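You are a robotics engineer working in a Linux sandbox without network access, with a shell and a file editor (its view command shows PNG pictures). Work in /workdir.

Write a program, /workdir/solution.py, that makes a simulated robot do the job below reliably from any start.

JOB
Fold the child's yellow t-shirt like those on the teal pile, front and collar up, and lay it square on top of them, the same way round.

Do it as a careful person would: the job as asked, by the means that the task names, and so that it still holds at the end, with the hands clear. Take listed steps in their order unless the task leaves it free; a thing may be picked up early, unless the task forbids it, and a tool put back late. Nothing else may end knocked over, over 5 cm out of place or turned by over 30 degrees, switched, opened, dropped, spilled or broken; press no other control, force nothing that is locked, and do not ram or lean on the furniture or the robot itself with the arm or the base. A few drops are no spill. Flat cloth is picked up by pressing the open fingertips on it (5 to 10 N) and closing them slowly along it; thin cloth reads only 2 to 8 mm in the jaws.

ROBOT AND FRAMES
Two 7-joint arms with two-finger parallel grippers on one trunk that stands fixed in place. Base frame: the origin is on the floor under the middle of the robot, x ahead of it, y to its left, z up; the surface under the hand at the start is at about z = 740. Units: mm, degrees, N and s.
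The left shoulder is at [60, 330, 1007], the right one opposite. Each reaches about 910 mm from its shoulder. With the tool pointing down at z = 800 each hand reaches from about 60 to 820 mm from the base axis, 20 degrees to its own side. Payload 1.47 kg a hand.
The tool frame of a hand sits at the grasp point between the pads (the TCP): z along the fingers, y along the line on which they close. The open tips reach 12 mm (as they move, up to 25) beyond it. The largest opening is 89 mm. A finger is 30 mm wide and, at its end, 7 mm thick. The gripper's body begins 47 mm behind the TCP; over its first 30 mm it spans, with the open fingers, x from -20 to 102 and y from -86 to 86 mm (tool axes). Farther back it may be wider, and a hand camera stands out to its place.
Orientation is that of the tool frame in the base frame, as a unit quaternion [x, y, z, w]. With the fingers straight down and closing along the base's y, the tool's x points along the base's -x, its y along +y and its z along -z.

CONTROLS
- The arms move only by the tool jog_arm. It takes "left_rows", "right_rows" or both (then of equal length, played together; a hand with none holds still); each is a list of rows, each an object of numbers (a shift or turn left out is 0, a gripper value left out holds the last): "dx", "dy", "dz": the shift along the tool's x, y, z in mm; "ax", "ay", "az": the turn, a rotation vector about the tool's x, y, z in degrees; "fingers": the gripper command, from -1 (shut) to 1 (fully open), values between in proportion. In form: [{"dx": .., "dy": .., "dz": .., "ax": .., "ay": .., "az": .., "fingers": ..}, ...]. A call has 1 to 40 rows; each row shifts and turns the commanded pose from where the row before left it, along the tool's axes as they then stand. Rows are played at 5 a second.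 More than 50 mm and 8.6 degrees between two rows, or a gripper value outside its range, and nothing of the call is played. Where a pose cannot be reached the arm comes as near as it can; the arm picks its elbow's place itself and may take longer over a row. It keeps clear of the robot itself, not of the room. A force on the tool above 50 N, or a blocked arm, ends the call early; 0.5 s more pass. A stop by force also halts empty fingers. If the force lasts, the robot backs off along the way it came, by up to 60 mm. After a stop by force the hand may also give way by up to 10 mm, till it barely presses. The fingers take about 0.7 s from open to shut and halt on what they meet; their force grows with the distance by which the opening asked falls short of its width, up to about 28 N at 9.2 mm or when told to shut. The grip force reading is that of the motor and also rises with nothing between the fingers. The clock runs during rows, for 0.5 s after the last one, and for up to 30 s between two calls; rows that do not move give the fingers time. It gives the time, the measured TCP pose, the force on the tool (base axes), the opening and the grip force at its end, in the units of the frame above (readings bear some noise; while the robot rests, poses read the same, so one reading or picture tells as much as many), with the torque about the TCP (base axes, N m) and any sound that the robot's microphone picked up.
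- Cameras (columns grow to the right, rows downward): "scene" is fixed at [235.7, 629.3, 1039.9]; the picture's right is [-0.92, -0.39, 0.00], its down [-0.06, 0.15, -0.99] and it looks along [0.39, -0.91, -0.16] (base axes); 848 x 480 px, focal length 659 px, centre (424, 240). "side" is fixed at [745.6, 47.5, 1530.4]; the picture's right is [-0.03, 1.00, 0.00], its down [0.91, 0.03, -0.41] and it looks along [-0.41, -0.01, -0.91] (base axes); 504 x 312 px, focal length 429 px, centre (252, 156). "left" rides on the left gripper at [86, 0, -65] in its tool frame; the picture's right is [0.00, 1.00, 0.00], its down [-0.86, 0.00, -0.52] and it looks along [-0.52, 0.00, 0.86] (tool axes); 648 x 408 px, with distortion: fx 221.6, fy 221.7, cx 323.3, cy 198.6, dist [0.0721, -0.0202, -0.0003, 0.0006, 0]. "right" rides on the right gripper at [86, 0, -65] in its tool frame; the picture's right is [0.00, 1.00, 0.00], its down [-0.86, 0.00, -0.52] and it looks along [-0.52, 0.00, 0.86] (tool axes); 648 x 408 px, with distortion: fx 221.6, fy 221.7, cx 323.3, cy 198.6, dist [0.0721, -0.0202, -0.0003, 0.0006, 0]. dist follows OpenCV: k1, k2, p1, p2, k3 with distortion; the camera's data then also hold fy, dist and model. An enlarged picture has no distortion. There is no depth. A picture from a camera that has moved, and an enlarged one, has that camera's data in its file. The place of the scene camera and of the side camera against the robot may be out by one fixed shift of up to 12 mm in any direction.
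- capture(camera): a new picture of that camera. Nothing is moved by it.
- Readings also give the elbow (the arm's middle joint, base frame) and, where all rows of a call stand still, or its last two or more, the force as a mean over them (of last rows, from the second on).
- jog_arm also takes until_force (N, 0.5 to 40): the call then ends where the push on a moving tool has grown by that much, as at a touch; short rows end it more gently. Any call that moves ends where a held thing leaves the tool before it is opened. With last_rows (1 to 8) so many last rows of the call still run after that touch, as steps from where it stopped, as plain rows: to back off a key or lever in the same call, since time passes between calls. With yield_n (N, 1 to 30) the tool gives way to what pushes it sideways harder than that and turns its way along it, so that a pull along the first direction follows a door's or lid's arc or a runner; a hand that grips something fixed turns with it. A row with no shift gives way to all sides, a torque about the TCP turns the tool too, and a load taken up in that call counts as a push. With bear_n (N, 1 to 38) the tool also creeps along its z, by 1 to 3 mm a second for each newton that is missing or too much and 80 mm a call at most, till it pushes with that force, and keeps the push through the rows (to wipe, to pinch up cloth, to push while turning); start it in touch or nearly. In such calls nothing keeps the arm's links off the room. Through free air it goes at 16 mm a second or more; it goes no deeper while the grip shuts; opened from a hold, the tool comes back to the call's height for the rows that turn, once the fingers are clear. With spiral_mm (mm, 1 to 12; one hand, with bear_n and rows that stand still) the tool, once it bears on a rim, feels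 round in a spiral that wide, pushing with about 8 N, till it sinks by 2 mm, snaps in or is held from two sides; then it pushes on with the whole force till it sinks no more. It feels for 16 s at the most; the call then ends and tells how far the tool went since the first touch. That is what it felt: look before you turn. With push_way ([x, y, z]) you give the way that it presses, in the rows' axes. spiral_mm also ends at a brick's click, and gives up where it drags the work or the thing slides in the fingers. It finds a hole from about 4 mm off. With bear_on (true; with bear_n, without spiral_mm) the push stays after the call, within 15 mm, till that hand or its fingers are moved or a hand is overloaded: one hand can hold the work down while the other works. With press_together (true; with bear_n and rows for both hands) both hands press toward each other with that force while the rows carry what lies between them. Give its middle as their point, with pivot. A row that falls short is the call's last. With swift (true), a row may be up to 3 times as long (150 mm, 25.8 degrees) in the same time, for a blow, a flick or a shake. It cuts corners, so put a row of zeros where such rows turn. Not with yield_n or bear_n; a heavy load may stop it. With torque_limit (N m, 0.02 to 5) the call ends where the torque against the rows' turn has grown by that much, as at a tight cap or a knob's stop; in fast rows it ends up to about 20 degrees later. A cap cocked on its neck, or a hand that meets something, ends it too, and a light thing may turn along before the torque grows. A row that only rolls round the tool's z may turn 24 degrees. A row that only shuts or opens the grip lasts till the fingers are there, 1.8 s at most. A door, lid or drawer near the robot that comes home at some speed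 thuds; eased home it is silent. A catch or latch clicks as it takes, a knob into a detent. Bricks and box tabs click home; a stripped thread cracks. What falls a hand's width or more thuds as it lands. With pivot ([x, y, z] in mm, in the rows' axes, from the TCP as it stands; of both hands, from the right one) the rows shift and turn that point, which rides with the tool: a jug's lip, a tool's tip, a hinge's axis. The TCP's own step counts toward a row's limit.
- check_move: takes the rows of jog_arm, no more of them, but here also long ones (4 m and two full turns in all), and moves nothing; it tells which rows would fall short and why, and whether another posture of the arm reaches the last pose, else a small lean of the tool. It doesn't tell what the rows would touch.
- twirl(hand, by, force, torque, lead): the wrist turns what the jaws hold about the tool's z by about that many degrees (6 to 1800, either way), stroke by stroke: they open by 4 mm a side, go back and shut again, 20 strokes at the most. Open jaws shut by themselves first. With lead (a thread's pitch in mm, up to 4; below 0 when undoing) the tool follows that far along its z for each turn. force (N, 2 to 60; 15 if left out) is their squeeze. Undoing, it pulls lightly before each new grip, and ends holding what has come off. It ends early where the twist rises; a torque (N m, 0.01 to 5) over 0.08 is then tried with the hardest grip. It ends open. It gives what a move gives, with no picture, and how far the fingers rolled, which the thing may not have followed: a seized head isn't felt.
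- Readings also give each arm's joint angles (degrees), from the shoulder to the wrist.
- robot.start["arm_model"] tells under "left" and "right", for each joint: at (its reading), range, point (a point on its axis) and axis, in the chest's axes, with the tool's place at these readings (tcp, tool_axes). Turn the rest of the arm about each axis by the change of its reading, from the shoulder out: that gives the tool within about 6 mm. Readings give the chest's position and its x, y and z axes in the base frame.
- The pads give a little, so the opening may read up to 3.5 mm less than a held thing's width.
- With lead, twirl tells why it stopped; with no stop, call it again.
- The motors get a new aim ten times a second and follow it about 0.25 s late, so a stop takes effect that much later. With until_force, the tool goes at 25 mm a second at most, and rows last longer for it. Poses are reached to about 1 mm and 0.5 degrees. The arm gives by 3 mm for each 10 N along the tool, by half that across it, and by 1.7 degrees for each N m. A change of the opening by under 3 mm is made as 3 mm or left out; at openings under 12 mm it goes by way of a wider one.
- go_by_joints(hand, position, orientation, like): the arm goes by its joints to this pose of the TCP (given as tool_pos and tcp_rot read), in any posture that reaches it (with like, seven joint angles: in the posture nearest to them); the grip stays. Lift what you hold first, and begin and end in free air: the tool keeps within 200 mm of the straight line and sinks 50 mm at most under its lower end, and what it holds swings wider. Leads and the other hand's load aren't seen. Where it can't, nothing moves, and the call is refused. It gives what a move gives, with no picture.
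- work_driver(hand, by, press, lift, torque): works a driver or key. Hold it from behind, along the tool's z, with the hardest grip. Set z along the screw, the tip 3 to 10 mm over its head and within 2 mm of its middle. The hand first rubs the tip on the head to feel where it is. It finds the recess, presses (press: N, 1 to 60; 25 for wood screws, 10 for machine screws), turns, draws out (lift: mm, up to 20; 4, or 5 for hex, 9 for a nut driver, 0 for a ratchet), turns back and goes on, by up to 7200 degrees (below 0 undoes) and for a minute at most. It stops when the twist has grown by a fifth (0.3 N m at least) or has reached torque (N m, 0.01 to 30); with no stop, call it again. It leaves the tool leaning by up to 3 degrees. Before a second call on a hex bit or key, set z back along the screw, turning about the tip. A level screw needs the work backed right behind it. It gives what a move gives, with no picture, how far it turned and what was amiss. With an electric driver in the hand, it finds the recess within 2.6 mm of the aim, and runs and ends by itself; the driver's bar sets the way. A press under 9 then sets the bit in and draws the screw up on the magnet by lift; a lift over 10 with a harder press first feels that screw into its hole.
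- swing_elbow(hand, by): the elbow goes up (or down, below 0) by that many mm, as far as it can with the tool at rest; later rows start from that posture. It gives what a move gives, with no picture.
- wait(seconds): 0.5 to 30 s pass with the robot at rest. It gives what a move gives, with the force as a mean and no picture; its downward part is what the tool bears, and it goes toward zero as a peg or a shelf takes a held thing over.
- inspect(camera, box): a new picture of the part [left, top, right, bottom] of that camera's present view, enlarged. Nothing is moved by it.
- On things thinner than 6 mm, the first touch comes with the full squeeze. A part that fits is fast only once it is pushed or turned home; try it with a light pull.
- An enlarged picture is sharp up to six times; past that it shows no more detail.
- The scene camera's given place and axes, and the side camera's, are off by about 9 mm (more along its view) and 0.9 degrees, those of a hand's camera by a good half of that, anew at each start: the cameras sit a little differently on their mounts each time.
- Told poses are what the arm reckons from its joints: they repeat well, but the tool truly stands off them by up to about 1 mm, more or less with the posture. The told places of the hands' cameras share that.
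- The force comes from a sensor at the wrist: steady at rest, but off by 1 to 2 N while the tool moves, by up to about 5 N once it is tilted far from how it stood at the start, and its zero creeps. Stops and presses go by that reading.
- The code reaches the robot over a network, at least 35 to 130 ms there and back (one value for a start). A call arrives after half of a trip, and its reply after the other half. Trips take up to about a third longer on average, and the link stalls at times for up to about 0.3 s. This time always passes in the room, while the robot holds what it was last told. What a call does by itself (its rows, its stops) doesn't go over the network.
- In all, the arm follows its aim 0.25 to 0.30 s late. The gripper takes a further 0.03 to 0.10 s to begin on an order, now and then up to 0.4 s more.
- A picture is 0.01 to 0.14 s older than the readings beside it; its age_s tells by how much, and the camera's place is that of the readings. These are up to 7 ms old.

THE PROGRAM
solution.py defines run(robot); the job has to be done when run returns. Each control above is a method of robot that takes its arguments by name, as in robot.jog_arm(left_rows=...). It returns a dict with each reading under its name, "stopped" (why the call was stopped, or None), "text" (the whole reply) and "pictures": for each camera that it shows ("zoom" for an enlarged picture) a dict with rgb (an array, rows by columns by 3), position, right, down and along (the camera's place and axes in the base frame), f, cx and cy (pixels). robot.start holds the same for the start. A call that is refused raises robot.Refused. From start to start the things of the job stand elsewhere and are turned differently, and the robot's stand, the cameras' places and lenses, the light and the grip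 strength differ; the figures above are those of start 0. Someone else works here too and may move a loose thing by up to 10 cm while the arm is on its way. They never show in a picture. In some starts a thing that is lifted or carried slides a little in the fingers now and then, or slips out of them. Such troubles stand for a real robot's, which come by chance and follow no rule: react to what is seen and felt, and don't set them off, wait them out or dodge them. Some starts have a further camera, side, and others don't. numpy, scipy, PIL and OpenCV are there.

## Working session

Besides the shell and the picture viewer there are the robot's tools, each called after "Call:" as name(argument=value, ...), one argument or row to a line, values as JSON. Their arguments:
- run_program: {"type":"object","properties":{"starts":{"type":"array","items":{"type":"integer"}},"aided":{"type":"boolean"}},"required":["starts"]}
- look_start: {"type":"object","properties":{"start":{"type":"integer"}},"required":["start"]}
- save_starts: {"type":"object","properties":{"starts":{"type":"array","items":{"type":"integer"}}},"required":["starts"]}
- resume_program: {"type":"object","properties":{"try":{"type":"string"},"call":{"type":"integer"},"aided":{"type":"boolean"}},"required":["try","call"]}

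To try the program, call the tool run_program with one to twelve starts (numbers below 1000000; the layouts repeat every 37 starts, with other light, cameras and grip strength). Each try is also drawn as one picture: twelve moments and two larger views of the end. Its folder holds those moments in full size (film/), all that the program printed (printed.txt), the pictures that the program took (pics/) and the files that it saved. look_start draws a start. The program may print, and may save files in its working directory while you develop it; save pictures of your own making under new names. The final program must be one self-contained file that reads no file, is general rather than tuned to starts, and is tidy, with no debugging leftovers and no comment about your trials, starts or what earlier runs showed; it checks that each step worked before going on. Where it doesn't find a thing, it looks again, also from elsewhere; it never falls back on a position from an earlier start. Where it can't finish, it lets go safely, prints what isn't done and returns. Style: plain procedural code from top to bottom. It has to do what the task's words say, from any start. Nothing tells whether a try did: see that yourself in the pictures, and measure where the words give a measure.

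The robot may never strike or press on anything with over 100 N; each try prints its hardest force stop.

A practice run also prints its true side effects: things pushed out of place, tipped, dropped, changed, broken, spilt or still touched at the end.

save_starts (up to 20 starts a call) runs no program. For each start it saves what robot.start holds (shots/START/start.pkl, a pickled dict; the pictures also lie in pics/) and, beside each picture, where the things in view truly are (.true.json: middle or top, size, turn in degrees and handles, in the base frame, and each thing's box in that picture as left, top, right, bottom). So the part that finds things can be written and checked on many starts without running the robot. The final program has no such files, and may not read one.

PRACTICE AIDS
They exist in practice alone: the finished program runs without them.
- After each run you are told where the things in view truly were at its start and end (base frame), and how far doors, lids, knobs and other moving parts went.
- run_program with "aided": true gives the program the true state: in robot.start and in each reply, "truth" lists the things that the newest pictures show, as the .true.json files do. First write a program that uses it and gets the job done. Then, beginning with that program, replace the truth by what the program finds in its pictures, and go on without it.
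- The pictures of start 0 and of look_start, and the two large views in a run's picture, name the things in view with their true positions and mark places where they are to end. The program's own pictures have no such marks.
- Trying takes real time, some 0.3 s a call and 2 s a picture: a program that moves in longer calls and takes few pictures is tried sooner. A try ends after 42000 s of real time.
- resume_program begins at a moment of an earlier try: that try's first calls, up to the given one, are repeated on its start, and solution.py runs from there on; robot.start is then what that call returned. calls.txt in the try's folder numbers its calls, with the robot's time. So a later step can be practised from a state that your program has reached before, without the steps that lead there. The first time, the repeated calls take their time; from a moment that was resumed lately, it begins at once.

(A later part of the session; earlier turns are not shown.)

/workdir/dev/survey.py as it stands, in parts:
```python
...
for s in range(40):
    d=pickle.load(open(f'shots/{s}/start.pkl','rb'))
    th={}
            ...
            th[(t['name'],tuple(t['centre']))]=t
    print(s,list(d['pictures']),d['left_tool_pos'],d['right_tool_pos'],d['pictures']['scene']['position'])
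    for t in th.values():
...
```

```bash
cd /workdir; cat > dev/survey2.py <<'E'
import pickle,json,glob,numpy as np,cv2
for cam,sz in (('right',(324,204)),('side',(324,204))):
    ims=[]
    for s in range(36):
        d=pickle.load(open(f'shots/{s}/start.pkl','rb'))
        im=cv2.resize(d['pictures'][cam]['rgb'][:,:,::-1],sz,interpolation=cv2.INTER_AREA).copy()
        cv2.putText(im,str(s),(5,15),0,0.5,(0,0,255),1)
        ims.append(im)
    cv2.imwrite(f'view/survey_{cam}.png',np.vstack([np.hstack(ims[i*6:i*6+6]) for i in range(6)]))
for s in range(40):
    for f in glob.glob(f'shots/{s}/pics/*right.true.json'):
        for t in json.load(open(f))['things']:
            if 'yellow' in t['name']:
                c=np.array(t['centre']);print(s,(np.array(t['own_corners'])-c)[:,:2].tolist(),np.array(t['neck'])-c)
    d=pickle.load(open(f'shots/{s}/start.pkl','rb'))
    print('      ',d['pictures']['side']['position'],d['pictures']['side']['f'],d['pictures']['side']['rgb'].shape,d['pictures']['scene']['f'],d['pictures']['left']['f'],d['pictures']['right']['f'],d['pictures']['right']['rgb'].shape,d['chest position'])
E
python3 dev/survey2.py
```

```text
0 [[-79.0, -4.0], [-7.0, 5.0], [49.0, -98.0], [-55.0, 77.0]] [ 84. -22. -27.]
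       [ 745.6   47.5 1530.4] 428.6 (312, 504, 3) 659.4 221.6 221.6 (408, 648, 3) [-0.2, 0.1, 1007.2]
1 [[-79.0, -4.0], [-7.0, 5.0], [49.0, -98.0], [-55.0, 77.0]] [ 84. -22. -27.]
       [ 722.5  -28.5 1573.5] 428.6 (312, 504, 3) 659.4 221.6 221.6 (408, 648, 3) [0.1, -0.0, 1007.0]
2 [[-79.0, -4.0], [-7.0, 5.0], [49.0, -98.0], [-55.0, 77.0]] [ 84. -22. -27.]
       [ 731.8  150.8 1578. ] 428.6 (312, 504, 3) 659.4 221.6 221.6 (408, 648, 3) [-0.0, -0.0, 1007.0]
3 [[-79.0, -4.0], [-7.0, 5.0], [49.0, -98.0], [-55.0, 77.0]] [ 84. -22. -27.]
       [ 657.3  135.2 1575.6] 428.6 (312, 504, 3) 659.4 221.6 221.6 (408, 648, 3) [-0.1, -0.1, 1006.8]
4 [[79.0, 5.0], [7.0, -4.0], [-49.0, 98.0], [55.0, -77.0]] [-84.  22. -27.]
       [ 771.1  -72.1 1551. ] 428.6 (312, 504, 3) 659.4 221.6 221.6 (408, 648, 3) [-0.1, 0.1, 1007.0]
5 [[79.0, 5.0], [7.0, -4.0], [-49.0, 98.0], [55.0, -77.0]] [-84.  22. -27.]
       [ 644.3  -74.4 1595. ] 428.6 (312, 504, 3) 659.4 221.6 221.6 (408, 648, 3) [0.0, -0.1, 1007.1]
6 [[79.0, 5.0], [7.0, -4.0], [-49.0, 98.0], [55.0, -77.0]] [-84.  22. -27.]
       [ 739.9  -93.8 1564.5] 428.6 (312, 504, 3) 659.4 221.6 221.6 (408, 648, 3) [0.1, -0.0, 1007.0]
7 [[-79.0, -4.0], [-7.0, 5.0], [49.0, -98.0], [-55.0, 77.0]] [ 84. -22. -27.]
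       [ 422.5   40.2 1621.8] 428.6 (312, 504, 3) 659.4 221.6 221.6 (408, 648, 3) [0.0, 0.0, 1007.1]
8 [[79.0, 5.0], [7.0, -4.0], [-49.0, 98.0], [55.0, -77.0]] [-84.  22. -27.]
       [ 692.5   64.8 1584.6] 428.6 (312, 504, 3) 659.4 221.6 221.6 (408, 648, 3) [0.1, -0.2, 1007.0]
9 [[-79.0, -4.0], [-7.0, 5.0], [49.0, -98.0], [-55.0, 77.0]] [ 84. -22. -27.]
       [ 738.5   -8.4 1585.8] 428.6 (312, 504, 3) 659.4 221.6 221.6 (408, 648, 3) [-0.0, -0.3, 1006.9]
10 [[79.0, 5.0], [7.0, -4.0], [-49.0, 98.0], [55.0, -77.0]] [-84.  22. -27.]
       [ 684.9   40.4 1601. ] 428.6 (312, 504, 3) 659.4 221.6 221.6 (408, 648, 3) [-0.1, 0.1, 1007.2]
11 [[79.0, 5.0], [7.0, -4.0], [-49.0, 98.0], [55.0, -77.0]] [-84.  22. -27.]
       [ 773.6 -161.  1587.3] 428.6 (312, 504, 3) 659.4 221.6 221.6 (408, 648, 3) [-0.1, -0.0, 1007.3]
12 [[-79.0, -4.0], [-7.0, 5.0], [49.0, -98.0], [-55.0, 77.0]] [ 84. -22. -27.]
       [ 715.1   -6.9 1589. ] 428.6 (312, 504, 3) 659.4 221.6 221.6 (408, 648, 3) [-0.0, -0.0, 1007.2]
13 [[-79.0, -4.0], [-7.0, 5.0], [49.0, -98.0], [-55.0, 77.0]] [ 84. -22. -27.]
       [ 664.4  -78.9 1591.9] 428.6 (312, 504, 3) 659.4 221.6 221.6 (408, 648, 3) [0.1, -0.2, 1006.9]
14 [[-79.0, -4.0], [-7.0, 5.0], [49.0, -98.0], [-55.0, 77.0]] [ 84. -22. -27.]
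       [ 630.5   58.4 1589.1] 428.6 (312, 504, 3) 659.4 221.6 221.6 (408, 648, 3) [-0.0, -0.1, 1007.1]
15 [[79.0, 5.0], [7.0, -4.0], [-49.0, 98.0], [55.0, -77.0]] [-84.  22. -27.]
       [ 396.2  126.2 1577.5] 428.6 (312, 504, 3) 659.4 221.6 221.6 (408, 648, 3) [-0.1, 0.1, 1006.9]
16 [[79.0, 5.0], [7.0, -4.0], [-49.0, 98.0], [55.0, -77.0]] [-84.  22. -27.]
       [ 804.7   -9.2 1563.5] 428.6 (312, 504, 3) 659.4 221.6 221.6 (408, 648, 3) [-0.1, -0.0, 1007.0]
17 [[79.0, 5.0], [7.0, -4.0], [-49.0, 98.0], [55.0, -77.0]] [-84.  22. -27.]
       [ 662.8  -39.5 1646.9] 428.6 (312, 504, 3) 659.4 221.6 221.6 (408, 648, 3) [0.1, 0.0, 1007.1]
18 [[79.0, 5.0], [7.0, -4.0], [-49.0, 98.0], [55.0, -77.0]] [-84.  22. -27.]
       [ 716.7 -105.6 1515.9] 428.6 (312, 504, 3) 659.4 221.6 221.6 (408, 648, 3) [-0.1, -0.2, 1007.0]
19 [[-79.0, -4.0], [-7.0, 5.0], [49.0, -98.0], [-55.0, 77.0]] [ 84. -22. -27.]
       [ 677.5   71.8 1599.2] 428.6 (312, 504, 3) 659.4 221.6 221.6 (408, 648, 3) [0.0, -0.1, 1007.0]
20 [[-79.0, -4.0], [-7.0, 5.0], [49.0, -98.0], [-55.0, 77.0]] [ 84. -22. -27.]
       [ 473.3   30.8 1577. ] 428.6 (312, 504, 3) 659.4 221.6 221.6 (408, 648, 3) [0.0, 0.1, 1007.0]
21 [[-79.0, -4.0], [-7.0, 5.0], [49.0, -98.0], [-55.0, 77.0]] [ 84. -22. -27.]
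       [ 692.8  -57.4 1613.6] 428.6 (312, 504, 3) 659.4 221.6 221.6 (408, 648, 3) [0.0, 0.1, 1007.0]
22 [[79.0, 5.0], [7.0, -4.0], [-49.0, 98.0], [55.0, -77.0]] [-84.  22. -27.]
       [ 713.3   19.  1585.9] 428.6 (312, 504, 3) 659.4 221.6 221.6 (408, 648, 3) [-0.1, -0.1, 1007.1]
23 [[-79.0, -4.0], [-7.0, 5.0], [49.0, -98.0], [-55.0, 77.0]] [ 84. -22. -27.]
       [ 772.3   10.7 1570.7] 428.6 (312, 504, 3) 659.4 221.6 221.6 (408, 648, 3) [-0.2, -0.0, 1007.0]
24 [[79.0, 5.0], [7.0, -4.0], [-49.0, 98.0], [55.0, -77.0]] [-84.  22. -27.]
       [ 721.7  -51.6 1624.9] 428.6 (312, 504, 3) 659.4 221.6 221.6 (408, 648, 3) [0.0, -0.1, 1007.1]
25 [[-79.0, -4.0], [-7.0, 5.0], [49.0, -98.0], [-55.0, 77.0]] [ 84. -22. -27.]
       [ 663.8  144.  1555.9] 428.6 (312, 504, 3) 659.4 221.6 221.6 (408, 648, 3) [0.2, 0.0, 1007.0]
26 [[79.0, 5.0], [7.0, -4.0], [-49.0, 98.0], [55.0, -77.0]] [-84.  22. -27.]
       [ 713.3 -104.7 1597. ] 428.6 (312, 504, 3) 659.4 221.6 221.6 (408, 648, 3) [0.0, -0.0, 1006.9]
27 [[79.0, 5.0], [7.0, -4.0], [-49.0, 98.0], [55.0, -77.0]] [-84.  22. -27.]
       [ 643.4   17.2 1556.5] 428.6 (312, 504, 3) 659.4 221.6 221.6 (408, 648, 3) [0.1, 0.0, 1007.0]
28 [[79.0, 5.0], [7.0, -4.0], [-49.0, 98.0], [55.0, -77.0]] [-84.  22. -27.]
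       [ 593.2  -11.3 1632.1] 428.6 (312, 504, 3) 659.4 221.6 221.6 (408, 648, 3) [0.0, 0.1, 1006.9]
29 [[79.0, 5.0], [7.0, -4.0], [-49.0, 98.0], [55.0, -77.0]] [-84.  22. -27.]
       [ 669.5  -78.8 1567.7] 428.6 (312, 504, 3) 659.4 221.6 221.6 (408, 648, 3) [-0.1, 0.1, 1007.0]
30 [[-79.0, -4.0], [-7.0, 5.0], [49.0, -98.0], [-55.0, 77.0]] [ 84. -22. -27.]
       [ 661.6  137.6 1592.6] 428.6 (312, 504, 3) 659.4 221.6 221.6 (408, 648, 3) [0.2, 0.0, 1006.8]
31 [[-79.0, -4.0], [-7.0, 5.0], [49.0, -98.0], [-55.0, 77.0]] [ 84. -22. -27.]
       [ 614.3  -42.8 1619.4] 428.6 (312, 504, 3) 659.4 221.6 221.6 (408, 648, 3) [-0.1, -0.1, 1006.9]
32 [[-79.0, -4.0], [-7.0, 5.0], [49.0, -98.0], [-55.0, 77.0]] [ 84. -22. -27.]
       [ 722.4   -6.1 1604.4] 428.6 (312, 504, 3) 659.4 221.6 221.6 (408, 648, 3) [0.1, -0.0, 1007.2]
33 [[79.0, 5.0], [7.0, -4.0], [-49.0, 98.0], [55.0, -77.0]] [-84.  22. -27.]
       [ 728.2   -2.4 1587.5] 428.6 (312, 504, 3) 659.4 221.6 221.6 (408, 648, 3) [0.0, 0.0, 1007.0]
34 [[-79.0, -4.0], [-7.0, 5.0], [49.0, -98.0], [-55.0, 77.0]] [ 84. -22. -27.]
       [ 694.5  150.4 1576.5] 428.6 (312, 504, 3) 659.4 221.6 221.6 (408, 648, 3) [-0.0, -0.0, 1007.0]
35 [[-79.0, -4.0], [-7.0, 5.0], [49.0, -98.0], [-55.0, 77.0]] [ 84. -22. -27.]
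       [ 446.   -70.3 1552.2] 428.6 (312, 504, 3) 659.4 221.6 221.6 (408, 648, 3) [-0.2, -0.0, 1007.0]
36 [[79.0, 5.0], [7.0, -4.0], [-49.0, 98.0], [55.0, -77.0]] [-84.  22. -27.]
       [ 666.1   25.3 1614. ] 428.6 (312, 504, 3) 659.4 221.6 221.6 (408, 648, 3) [-0.1, 0.0, 1007.1]
37 [[-79.0, -4.0], [-7.0, 5.0], [49.0, -98.0], [-55.0, 77.0]] [ 84. -22. -27.]
       [ 725.4  226.8 1552.3] 428.6 (312, 504, 3) 659.4 221.6 221.6 (408, 648, 3) [-0.2, -0.1, 1006.9]
38 [[-79.0, -4.0], [-7.0, 5.0], [49.0, -98.0], [-55.0, 77.0]] [ 84. -22. -27.]
       [ 692.5  -21.9 1543.5] 428.6 (312, 504, 3) 659.4 221.6 221.6 (408, 648, 3) [-0.1, 0.0, 1006.9]
39 [[-79.0, -4.0], [-7.0, 5.0], [49.0, -98.0], [-55.0, 77.0]] [ 84. -22. -27.]
       [ 658.9   -5.5 1608.8] 428.6 (312, 504, 3) 659.4 221.6 221.6 (408, 648, 3) [0.1, 0.1, 1007.2]
```

View /workdir/view/survey_right.png

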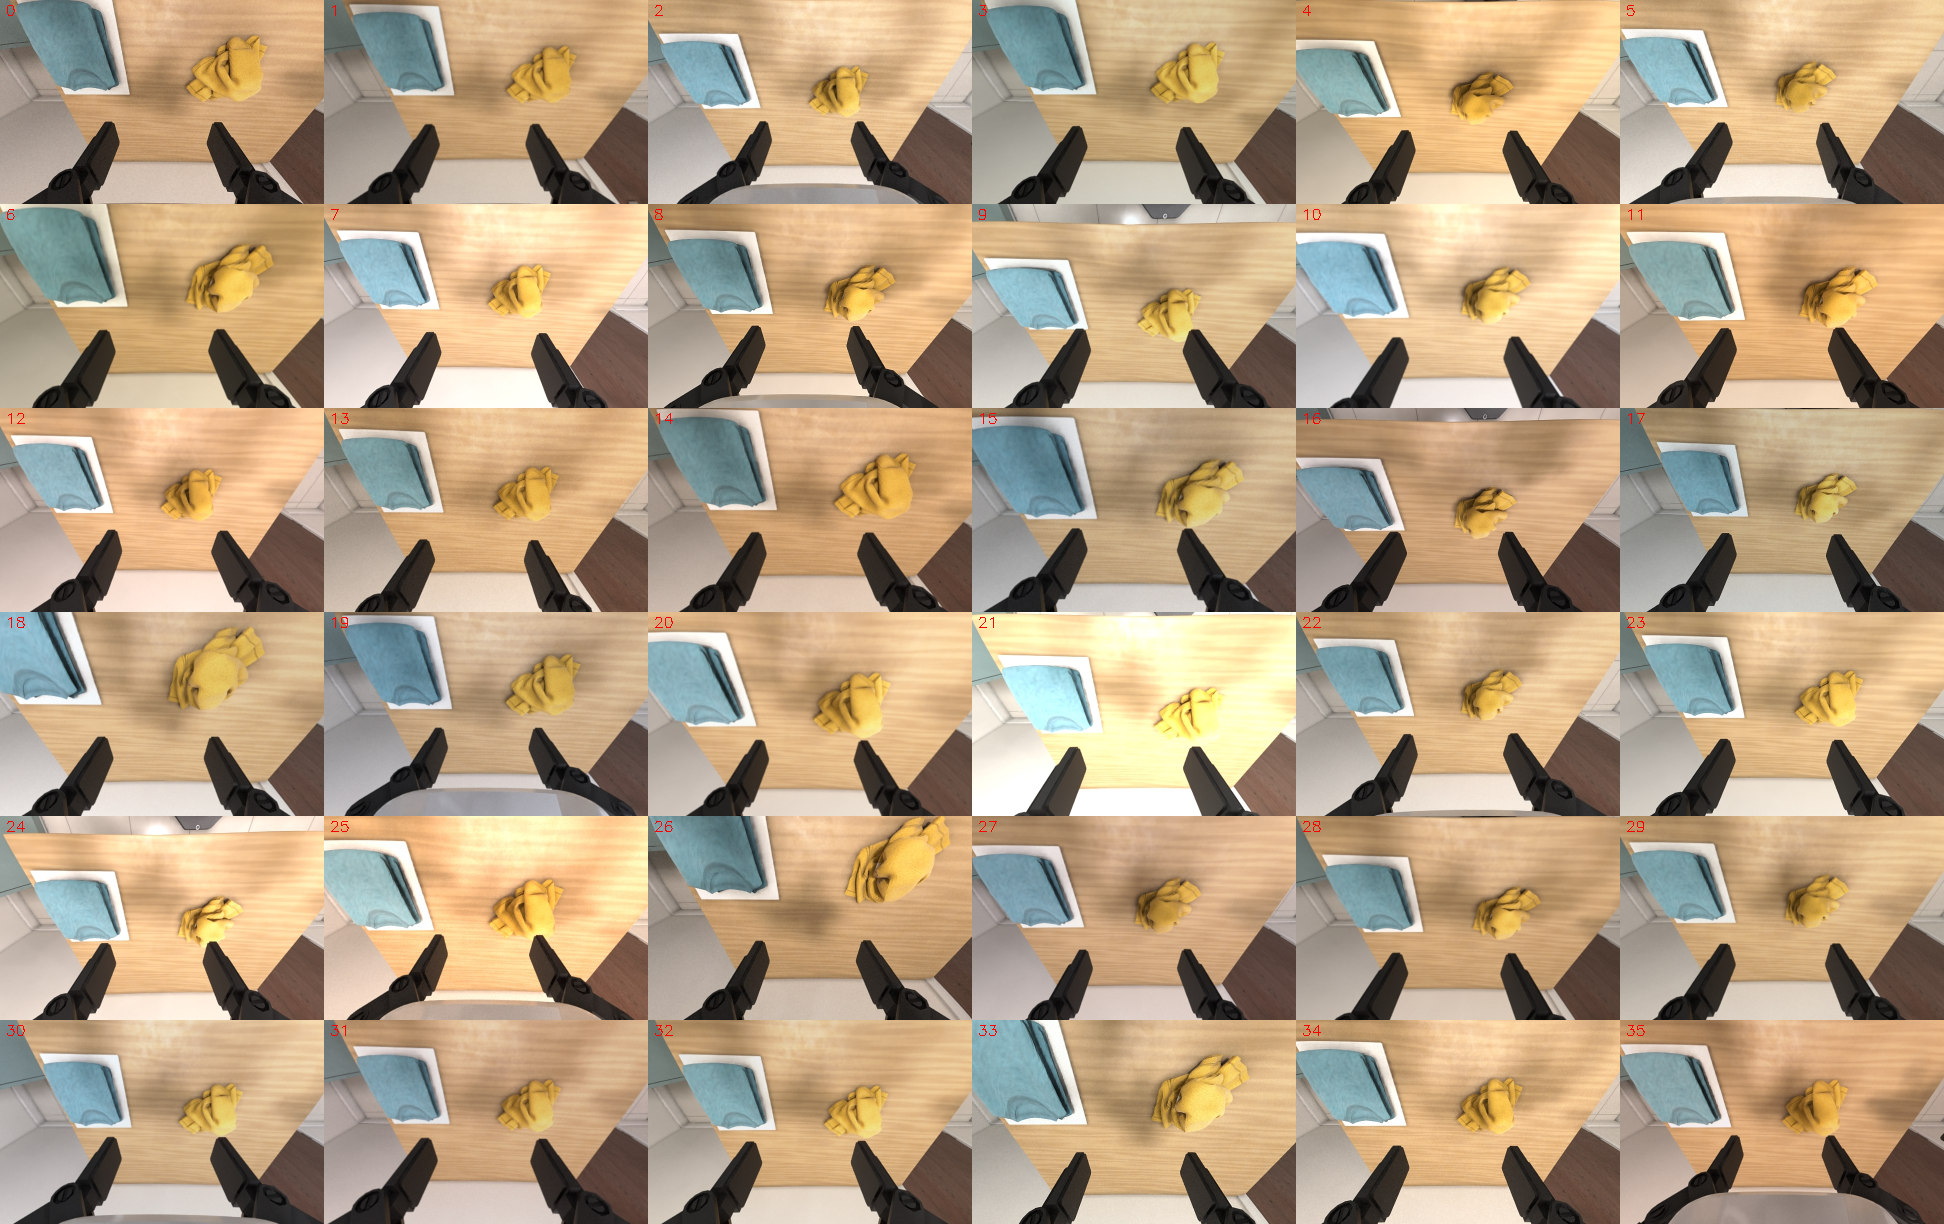

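View /workdir/view/survey_side.png

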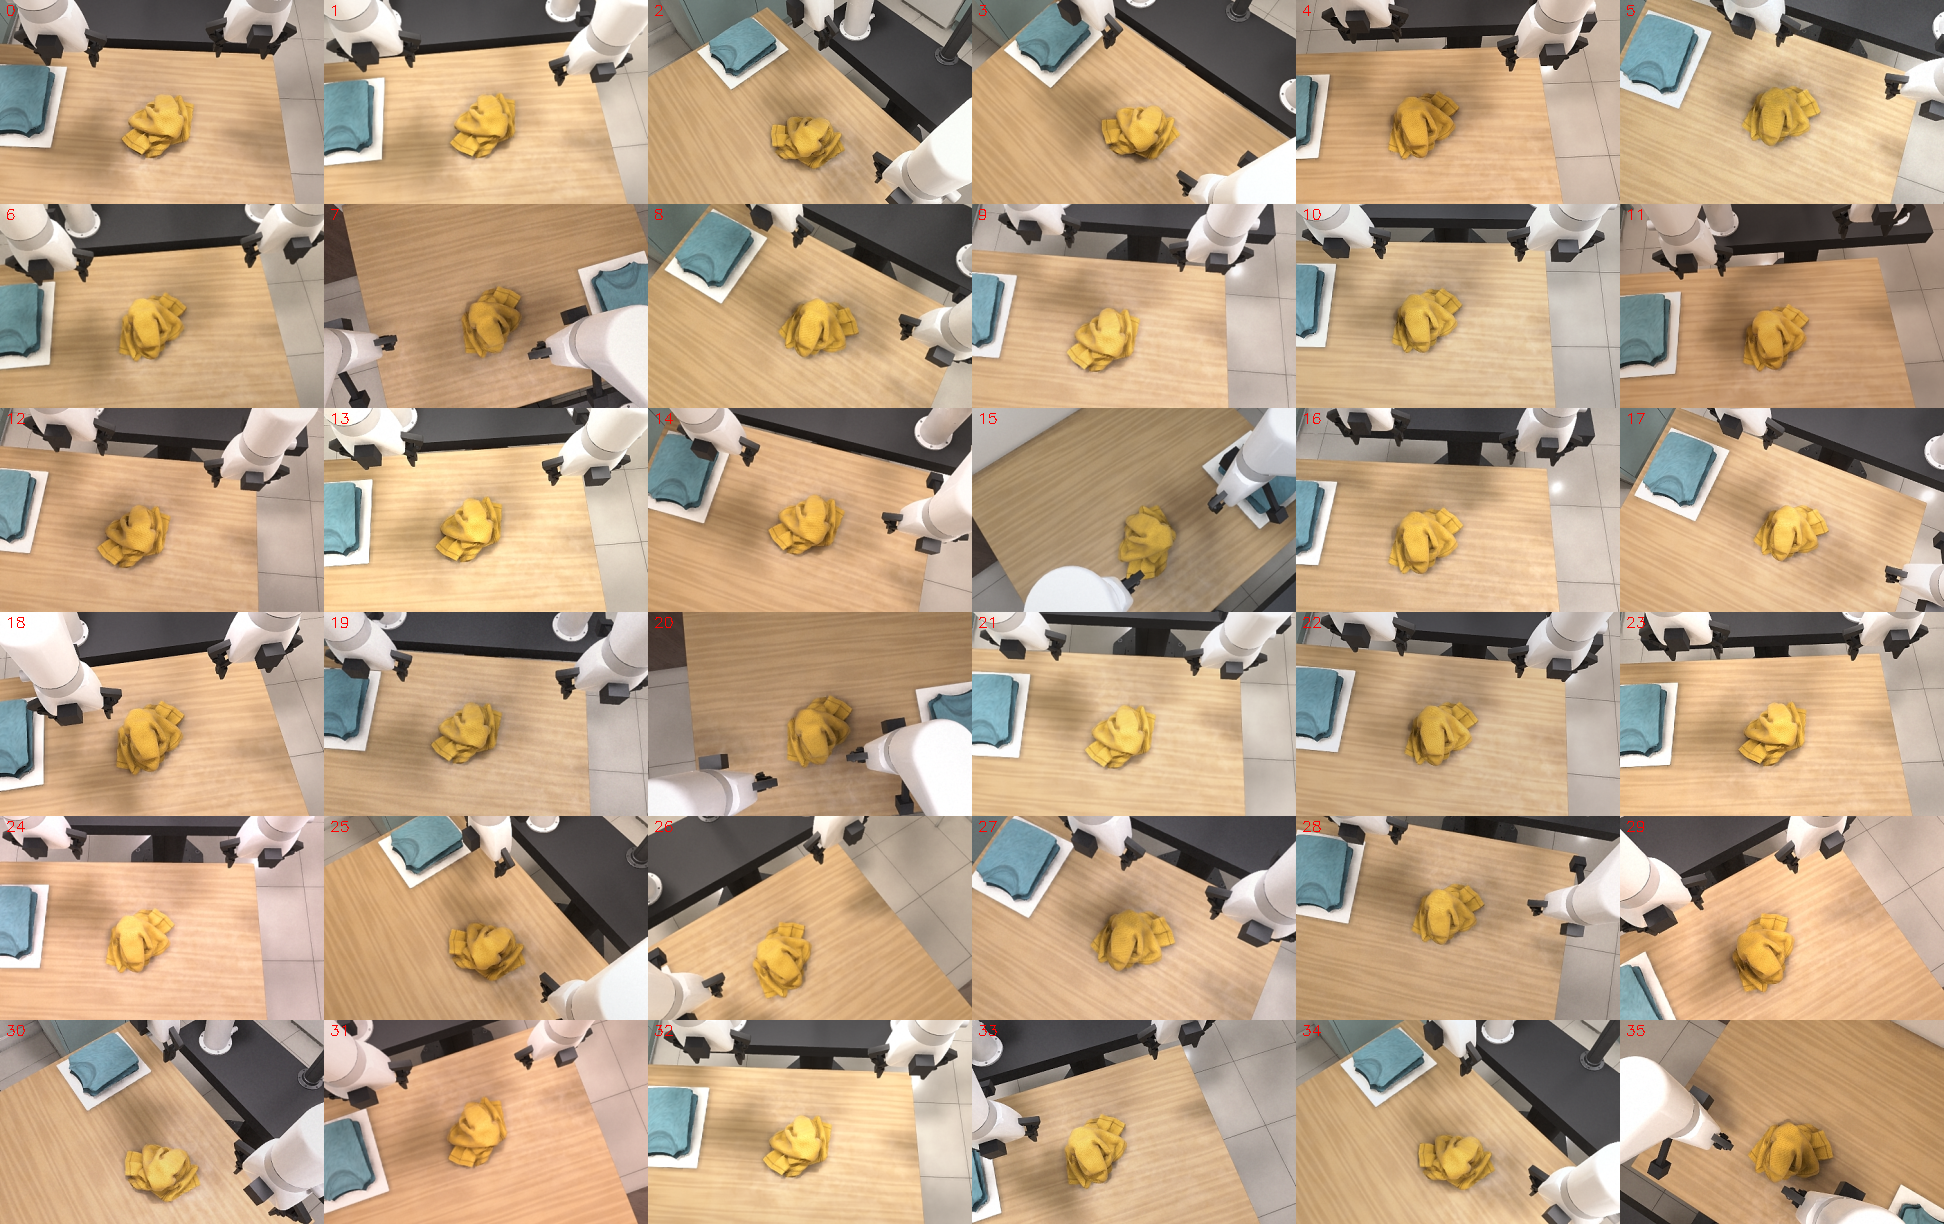

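```bash
cd /workdir; cat > dev/lib0.py <<'E'
import time, pickle
import numpy as np, cv2
from scipy.spatial.transform import Rotation as Rot

S = {}
HANDS = ("left", "right")

def note(r):
    for k, v in r.items():
        if k not in ("pictures", "text"):
            S[k] = v
    S["reply"] = r
    return r

def pos(h): return np.array(S[h + "_tool_pos"], float)
def rot(h): return Rot.from_quat(S[h + "_tcp_rot"])

def down(yaw=0.0, lean=0.0, toward=0.0):
    base = Rot.from_euler("z", yaw, degrees=True) * Rot.from_quat([0, 1, 0, 0])
    t = np.radians(toward)
    return Rot.from_rotvec(np.radians(lean) * np.array([np.sin(t), -np.cos(t), 0])) * base

def rows_along(p, R, legs):
    rows = []
    for (q, Q, g, n) in legs:
        d = (np.array(q, float) - p) / n
        a = (R.inv() * Q).as_rotvec() / n
        for i in range(n):
            s = R.inv().apply(d); an = np.degrees(a)
            row = dict(dx=s[0], dy=s[1], dz=s[2], ax=an[0], ay=an[1], az=an[2])
            if g is not None: row["fingers"] = g
            rows.append({k: float(v) for k, v in row.items()})
            R = R * Rot.from_rotvec(a)
        p = np.array(q, float)
    return rows

def go(left=None, right=None, step=45.0, turn=8.0, **kw):
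    """left/right: list of (pos, rot or None, fingers or None)"""
    paths = {h: w for h, w in (("left", left), ("right", right)) if w is not None}
    paths = {h: ([w] if isinstance(w, tuple) else w) for h, w in paths.items()}
    m = max(len(w) for w in paths.values())
    cur = {h: (pos(h), rot(h)) for h in paths}
    legs = {h: [] for h in paths}
    for i in range(m):
        n = 1; nxt = {}
        for h, w in paths.items():
            wp = tuple(w[min(i, len(w) - 1)]) + (None, None)
            q = cur[h][0] if wp[0] is None else np.array(wp[0], float)
            Q = cur[h][1] if wp[1] is None else wp[1]
            n = max(n, int(np.ceil(np.linalg.norm(q - cur[h][0]) / step)), int(np.ceil(np.degrees((cur[h][1].inv() * Q).magnitude()) / turn)))
            nxt[h] = (q, Q, wp[2])
        for h in paths:
            legs[h].append(nxt[h] + (n,)); cur[h] = nxt[h][:2]
    rows = {h: rows_along(pos(h), rot(h), legs[h]) for h in paths}
    N = len(next(iter(rows.values())))
    for i in range(0, N, 40):
        t0 = time.time()
        r = note(S["robot"].jog_arm(**{h + "_rows": rows[h][i:i + 40] for h in rows}, **kw))
        log("go", N, time.time() - t0)
        if r["stopped"]: break
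    return r

def log(*a):
    r = S["reply"]
    print(*a, "| t", S["clock"], "L", S["left_tool_pos"], S["left_gripper_width"], S["left_wrist_force"], "R", S["right_tool_pos"], S["right_gripper_width"], S["right_wrist_force"], r.get("stopped"), list(r.get("pictures", {})), flush=True)

def truth():
    t = S["reply"].get("truth")
    print("truth", t, flush=True)

def shoot(cam, box=None):
    t0 = time.time()
    r = note(S["robot"].capture(camera=cam) if box is None else S["robot"].inspect(camera=cam, box=[int(b) for b in box]))
    print("shot", cam, time.time() - t0)
    return r["pictures"][cam if box is None else "zoom"]

def begin(robot):
    S["robot"] = robot
    note(robot.start)
E
cat > dev/e1.py <<'E'

def run(robot):
    begin(robot)
    print(robot.start.get("truth"))
    r = go(left=([400, 330, 1150], down()), right=([430, -385, 1050], down(0, 25, 180)))
    print(r["text"])
    shoot("right"); shoot("right", [162, 50, 486, 350])
    shoot("side"); shoot("side", [170, 120, 330, 260])
    go(right=([420, -300, 1150], down()), left=([474, 54, 900], down()))
    r = go(left=([474, 54, 800], down()))
    r = go(left=(None, None, -1))
    print(r["text"])
    r = go(left=([474, 54, 1380], down()))
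    print(r["text"])
    shoot("scene"); shoot("side"); truth()
    r = go(right=([474, -300, 1050], down(90, 60, 90)))
    print(r["text"])
    shoot("right"); truth()
E
cat dev/lib0.py dev/e1.py > solution.py
```

```text
(no output)
```

Call:
run_program(
  starts=[0],
  aided=true,
)

```text
start 0: the program ran to its end; ended at 17 s after 13 calls; force stops 0; side effects: child tee is still touched; picture: runs/003_start0/film.png
truly, at the start (base frame, mm): yellow t-shirt middle [474.0, 54.0, 772.0], its own corners (two of the hem, then the upper outer ends) [[395.0, 50.0, 741.0], [467.0, 59.0, 741.0], [523.0, -44.0, 741.0], [419.0, 131.0, 741.0]], the middle of its top edge [558.0, 32.0, 745.0], 20% lying open; folded teal t-shirt middle [416.0, -385.0, 779.0], turned -89.0 degrees; folded teal t-shirt middle [426.0, -380.0, 758.0], turned -91.0 degrees; linen board middle [421.0, -380.0, 744.0], turned -90.0 degrees
truly, at the end (base frame, mm): yellow t-shirt middle [470.0, 57.0, 1191.0], its own corners (two of the hem, then the upper outer ends) [[396.0, 27.0, 1127.0], [443.0, 44.0, 1174.0], [545.0, 3.0, 1126.0], [406.0, 80.0, 1027.0]], the middle of its top edge [569.0, 60.0, 1169.0], 13% lying open; folded teal t-shirt middle [416.0, -385.0, 779.0], turned -89.0 degrees; folded teal t-shirt middle [426.0, -380.0, 758.0], turned -91.0 degrees; linen board middle [421.0, -380.0, 744.0], turned -90.0 degrees
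ers': [[397.0, 26.0, 1128.0], [443.0, 44.0, 1175.0], [545.0, 6.0, 1126.0], [406.0, 78.0, 1027.0]], 'lies_open': 0.12, 'neck': [570.0, 61.0, 1170.0]}, {'name': 'folded teal t-shirt', 'centre': [416.0, -385.0, 779.0], 'size': [189.0, 229.0, 21.0], 'yaw': -89.0, 'tilt': 0, 'foot_top_z': [769.0, 790.0]}, {'name': 'folded teal t-shirt', 'centre': [426.0, -380.0, 758.0], 'size': [189.0, 229.0, 21.0], 'yaw': -91.0, 'tilt': 0, 'foot_top_z': [746.0, 770.0]}, {'name': 'linen board', 'centre': [421.0, -380.0, 744.0], 'size': [230.0, 270.0, 8.0], 'yaw': -90.0, 'tilt': 0, 'foot_top_z': [740.0, 748.0]}]
go 14 43.000510931015015 | t 17.2 L [472.6, 56.1, 1256.2] 11.7 [0.0, -0.1, -0.6] R [455.1, -301.5, 1086.1] 88.9 [-0.1, 1.3, 1.9] None []
clock: 17.2
left_tool_pos: [472.6, 56.1, 1256.2]
left_tcp_rot: [0.0, 1.0, -0.001, 0.001]
left_wrist_force: [0.0, -0.1, -0.6]
left_wrist_torque: [0.03, 0.0, -0.02]
left_gripper_width: 11.7
left_grip_force: 25.6
left_joint angles: [36.7, 30.1, -10.3, 23.0, 6.5, 127.0, -148.3]
left_elbow: [218.9, 223.1, 1235.0]
right_tool_pos: [455.1, -301.5, 1086.1]
right_tcp_rot: [-0.433, 0.83, 0.249, 0.249]
right_wrist_force: [-0.1, 1.3, 1.9]
right_wrist_torque: [-0.3, 0.02, -0.08]
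right_gripper_width: 88.9
right_grip_force: 0.0
right_joint angles: [115.7, -115.6, -32.8, 122.9, -67.0, 111.1, -175.3]
right_elbow: [208.8, -572.9, 920.1]
right hand out of reach, approached as far as the arm can: row 10 (row 10: joint 2, 7 at its end (1 is at the shoulder); short by 7.0 mm and 7.0 degrees)
right joints allow a turn about the tool's z of: [360.0, 0.0]
chest position: [-0.2, 0.1, 1007.2]
chest axes: [[1.0, 0.0, 0.0], [0.0, 1.0, 0.0], [0.0, 0.0, 1.0]]
shot right 1.4555284976959229
truth [{'name': 'yellow t-shirt', 'centre': [470.0, 57.0, 1191.0], 'corners': [[391.0, 5.0, 1157.0], [555.0, -5.0, 1132.0], [572.0, 77.0, 1173.0], [384.0, 84.0, 1042.0]], 'top_z': 1288.0, 'own_corners': [[396.0, 27.0, 1128.0], [443.0, 44.0, 1174.0], [545.0, 3.0, 1126.0], [406.0, 80.0, 1026.0]], 'lies_open': 0.13, 'neck': [569.0, 60.0, 1169.0]}, {'name': 'folded teal t-shirt', 'centre': [416.0, -385.0, 779.0], 'size': [189.0, 229.0, 21.0], 'yaw': -89.0, 'tilt': 0, 'foot_top_z': [769.0, 790.0]}, {'name': 'folded teal t-shirt', 'centre': [426.0, -380.0, 758.0], 'size': [189.0, 229.0, 21.0], 'yaw': -91.0, 'tilt': 0, 'foot_top_z': [746.0, 770.0]}, {'name': 'linen board', 'centre': [421.0, -380.0, 744.0], 'size': [230.0, 270.0, 8.0], 'yaw': -90.0, 'tilt': 0, 'foot_top_z': [740.0, 748.0]}]
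```

```bash
cd /workdir; ls -R runs/003_start0; grep -v "^\[{\|^truth" runs/003_start0/printed.txt | cut -c1-250; cat runs/003_start0/calls.txt | cut -c1-200
```

```text
runs/003_start0:
calls.txt
film
film.png
pics
printed.txt
solution.py

runs/003_start0/film:
00_0s.png
01_0s.png
02_6s.png
03_6s.png
04_6s.png
05_14s.png
06_14s.png
07_14s.png
08_14s.png
09_14s.png
10_17s.png
11_17s.png

runs/003_start0/pics:
000_left.json
000_left.png
000_right.json
000_right.png
000_scene.json
000_scene.png
000_side.json
000_side.png
002_right.json
002_right.png
003_zoom.json
003_zoom.png
004_side.json
004_side.png
005_zoom.json
005_zoom.png
012_scene.json
012_scene.png
013_side.json
013_side.png
015_right.json
015_right.png
go 6 1.5028767585754395 | t 2.6 L [400.4, 329.4, 1150.0] 88.9 [-0.1, -0.3, 0.2] R [429.3, -385.0, 1049.8] 88.9 [-0.7, -1.2, 0.8] None []
clock: 2.6
left_tool_pos: [400.4, 329.4, 1150.0]
left_tcp_rot: [-0.001, 1.0, 0.0, 0.0]
left_wrist_force: [-0.1, -0.3, 0.2]
left_wrist_torque: [0.04, -0.01, 0.0]
left_gripper_width: 88.9
left_grip_force: 0.1
left_joint angles: [33.2, -27.1, -23.2, 109.9, -10.4, 95.2, -168.5]
left_elbow: [-4.1, 397.1, 1290.0]
right_tool_pos: [429.3, -385.0, 1049.8]
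right_tcp_rot: [0.0, 0.977, -0.001, -0.215]
right_wrist_force: [-0.7, -1.2, 0.8]
right_wrist_torque: [0.16, -0.15, -0.07]
right_gripper_width: 88.9
right_grip_force: 0.1
right_joint angles: [94.4, -29.1, -82.7, 99.6, -22.3, 109.0, -163.7]
right_elbow: [122.0, -462.1, 1266.1]
left joints allow a turn about the tool's z of: [70.0, -360.0]
right joints allow a turn about the tool's z of: [360.0, -60.0]
chest position: [-0.2, 0.1, 1007.2]
chest axes: [[1.0, 0.0, 0.0], [0.0, 1.0, 0.0], [0.0, 0.0, 1.0]]
shot right 0.5191819667816162
shot right 0.3191244602203369
shot side 0.19958114624023438
shot side 0.19294404983520508
go 9 2.1535091400146484 | t 6.0 L [473.7, 55.4, 900.7] 88.9 [-0.2, 0.0, 0.3] R [420.5, -300.2, 1150.8] 88.9 [-0.2, -0.1, 0.0] None []
go 3 7.858467102050781 | t 7.3 L [473.6, 53.5, 799.3] 88.9 [-0.4, -0.3, 0.4] R [420.5, -300.3, 1150.8] 88.9 [-0.4, -0.4, 0.2] None []
go 1 43.54694175720215 | t 10.7 L [473.4, 52.4, 799.0] 12.0 [0.0, 0.0, 0.8] R [420.6, -300.2, 1150.9] 88.9 [-0.3, -0.3, 0.1] None []
clock: 10.7
left_tool_pos: [473.4, 52.4, 799.0]
left_tcp_rot: [0.004, 1.0, 0.002, -0.001]
left_wrist_force: [0.0, 0.0, 0.8]
left_mean force: [-0.14, -0.28, 0.79]
left_wrist_torque: [0.04, 0.0, -0.01]
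left_gripper_width: 12.0
left_grip_force: 27.3
left_joint angles: [41.6, 19.9, -7.8, 121.5, 3.9, 39.0, -149.3]
left_elbow: [175.8, 237.0, 1264.9]
right_tool_pos: [420.6, -300.2, 1150.9]
right_tcp_rot: [0.001, 1.0, 0.002, -0.003]
right_wrist_force: [-0.3, -0.3, 0.1]
right_mean force: [-0.28, -0.29, 0.25]
right_wrist_torque: [0.05, -0.05, 0.01]
right_gripper_width: 88.9
right_grip_force: 0.1
right_joint angles: [78.3, -37.4, -46.8, 104.8, -26.5, 101.7, -147.5]
right_elbow: [67.2, -483.9, 1260.9]
left joints allow a turn about the tool's z of: [30.0, -360.0]
chest position: [-0.2, 0.1, 1007.2]
chest axes: [[1.0, 0.0, 0.0], [0.0, 1.0, 0.0], [0.0, 0.0, 1.0]]
go 13 41.55094003677368 | t 13.8 L [472.4, 56.5, 1256.6] 11.7 [0.1, -0.2, -0.1] R [420.6, -300.2, 1150.9] 88.9 [-0.4, 0.0, 0.3] None []
clock: 13.8
left_tool_pos: [472.4, 56.5, 1256.6]
left_tcp_rot: [0.0, 1.0, -0.002, 0.001]
left_wrist_force: [0.1, -0.2, -0.1]
left_wrist_torque: [0.05, 0.03, 0.0]
left_gripper_width: 11.7
left_grip_force: 26.3
left_joint angles: [36.8, 29.8, -10.5, 23.4, 6.6, 126.8, -148.4]
left_elbow: [218.0, 224.2, 1236.1]
left hand out of reach, approached as far as the arm can: row 11 (row 11: the arm is stretched; short by 34.0 mm and 0.0 degrees)
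right_tool_pos: [420.6, -300.2, 1150.9]
right_tcp_rot: [0.001, 1.0, 0.002, -0.003]
right_wrist_force: [-0.4, 0.0, 0.3]
right_wrist_torque: [0.01, -0.05, 0.01]
right_gripper_width: 88.9
right_grip_force: 0.1
right_joint angles: [78.3, -37.4, -46.8, 104.8, -26.5, 101.7, -147.5]
right_elbow: [67.2, -483.9, 1260.9]
left joints allow a turn about the tool's z of: [30.0, -330.0]
chest position: [-0.2, 0.1, 1007.2]
chest axes: [[1.0, 0.0, 0.0], [0.0, 1.0, 0.0], [0.0, 0.0, 1.0]]
shot scene 1.4035346508026123
shot side 1.1905486583709717
go 14 43.000510931015015 | t 17.2 L [472.6, 56.1, 1256.2] 11.7 [0.0, -0.1, -0.6] R [455.1, -301.5, 1086.1] 88.9 [-0.1, 1.3, 1.9] None []
clock: 17.2
left_tool_pos: [472.6, 56.1, 1256.2]
left_tcp_rot: [0.0, 1.0, -0.001, 0.001]
left_wrist_force: [0.0, -0.1, -0.6]
left_wrist_torque: [0.03, 0.0, -0.02]
left_gripper_width: 11.7
left_grip_force: 25.6
left_joint angles: [36.7, 30.1, -10.3, 23.0, 6.5, 127.0, -148.3]
left_elbow: [218.9, 223.1, 1235.0]
right_tool_pos: [455.1, -301.5, 1086.1]
right_tcp_rot: [-0.433, 0.83, 0.249, 0.249]
right_wrist_force: [-0.1, 1.3, 1.9]
right_wrist_torque: [-0.3, 0.02, -0.08]
right_gripper_width: 88.9
right_grip_force: 0.0
right_joint angles: [115.7, -115.6, -32.8, 122.9, -67.0, 111.1, -175.3]
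right_elbow: [208.8, -572.9, 920.1]
right hand out of reach, approached as far as the arm can: row 10 (row 10: joint 2, 7 at its end (1 is at the shoulder); short by 7.0 mm and 7.0 degrees)
right joints allow a turn about the tool's z of: [360.0, 0.0]
chest position: [-0.2, 0.1, 1007.2]
chest axes: [[1.0, 0.0, 0.0], [0.0, 1.0, 0.0], [0.0, 0.0, 1.0]]
shot right 1.4555284976959229
1 2.6 s jog_arm
2 2.6 s capture
3 2.7 s inspect
4 2.8 s capture
5 2.8 s inspect
6 6.0 s jog_arm
7 7.3 s jog_arm
8 10.7 s jog_arm
9 13.8 s jog_arm
10 13.8 s capture
11 13.9 s capture
12 17.2 s jog_arm
13 17.3 s capture
```

View /workdir/runs/003_start0/film.png

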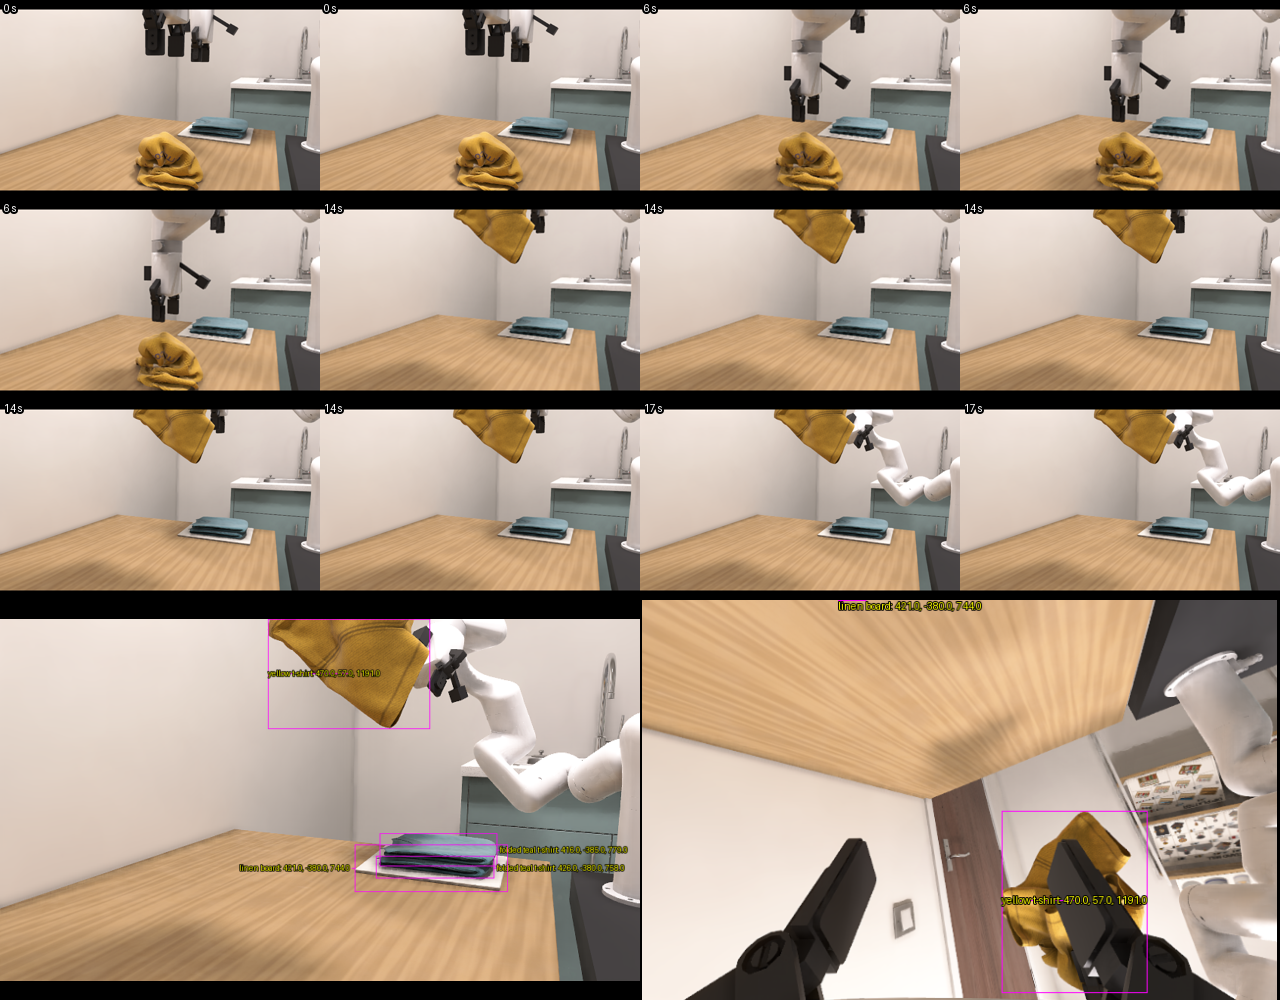

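```bash
cd /workdir; python3 -c "
import cv2,numpy as np
P='runs/003_start0/pics/'
ims=[cv2.imread(P+n+'.png') for n in ('002_right','003_zoom','005_zoom','013_side')]
print([i.shape for i in ims])
ims=[cv2.resize(i,(int(i.shape[1]*520/i.shape[0]),520)) for i in ims]
a=np.hstack(ims[:2]);b=np.hstack(ims[2:]);w=max(a.shape[1],b.shape[1])
cv2.imwrite('view/a.png',np.vstack([np.pad(x,((0,0),(0,w-x.shape[1]),(0,0))) for x in (a,b)]))
"; cat runs/003_start0/pics/003_zoom.json; cat runs/003_start0/pics/002_right.json
```

```text
[(408, 648, 3), (411, 648, 3), (312, 504, 3), (312, 504, 3)]
{"position": [379.4, -385.0, 1144.7], "right": [0.0004, 1.0, -0.0018], "down": [0.9941, -0.0002, 0.1089], "along": [0.1089, -0.0019, -0.9941], "f": 311.8, "cx": 323.3, "cy": 203.2, "age_s": 0.042}{"position": [379.4, -385.0, 1144.7], "right": [0.0004, 1.0, -0.0018], "down": [0.9941, -0.0002, 0.1089], "along": [0.1089, -0.0018, -0.9941], "f": 221.6, "cx": 323.3, "cy": 198.6, "fy": 221.7, "dist": [0.0721, -0.0202, -0.0003, 0.0006, 0], "model": "radial", "age_s": 0.049}
```

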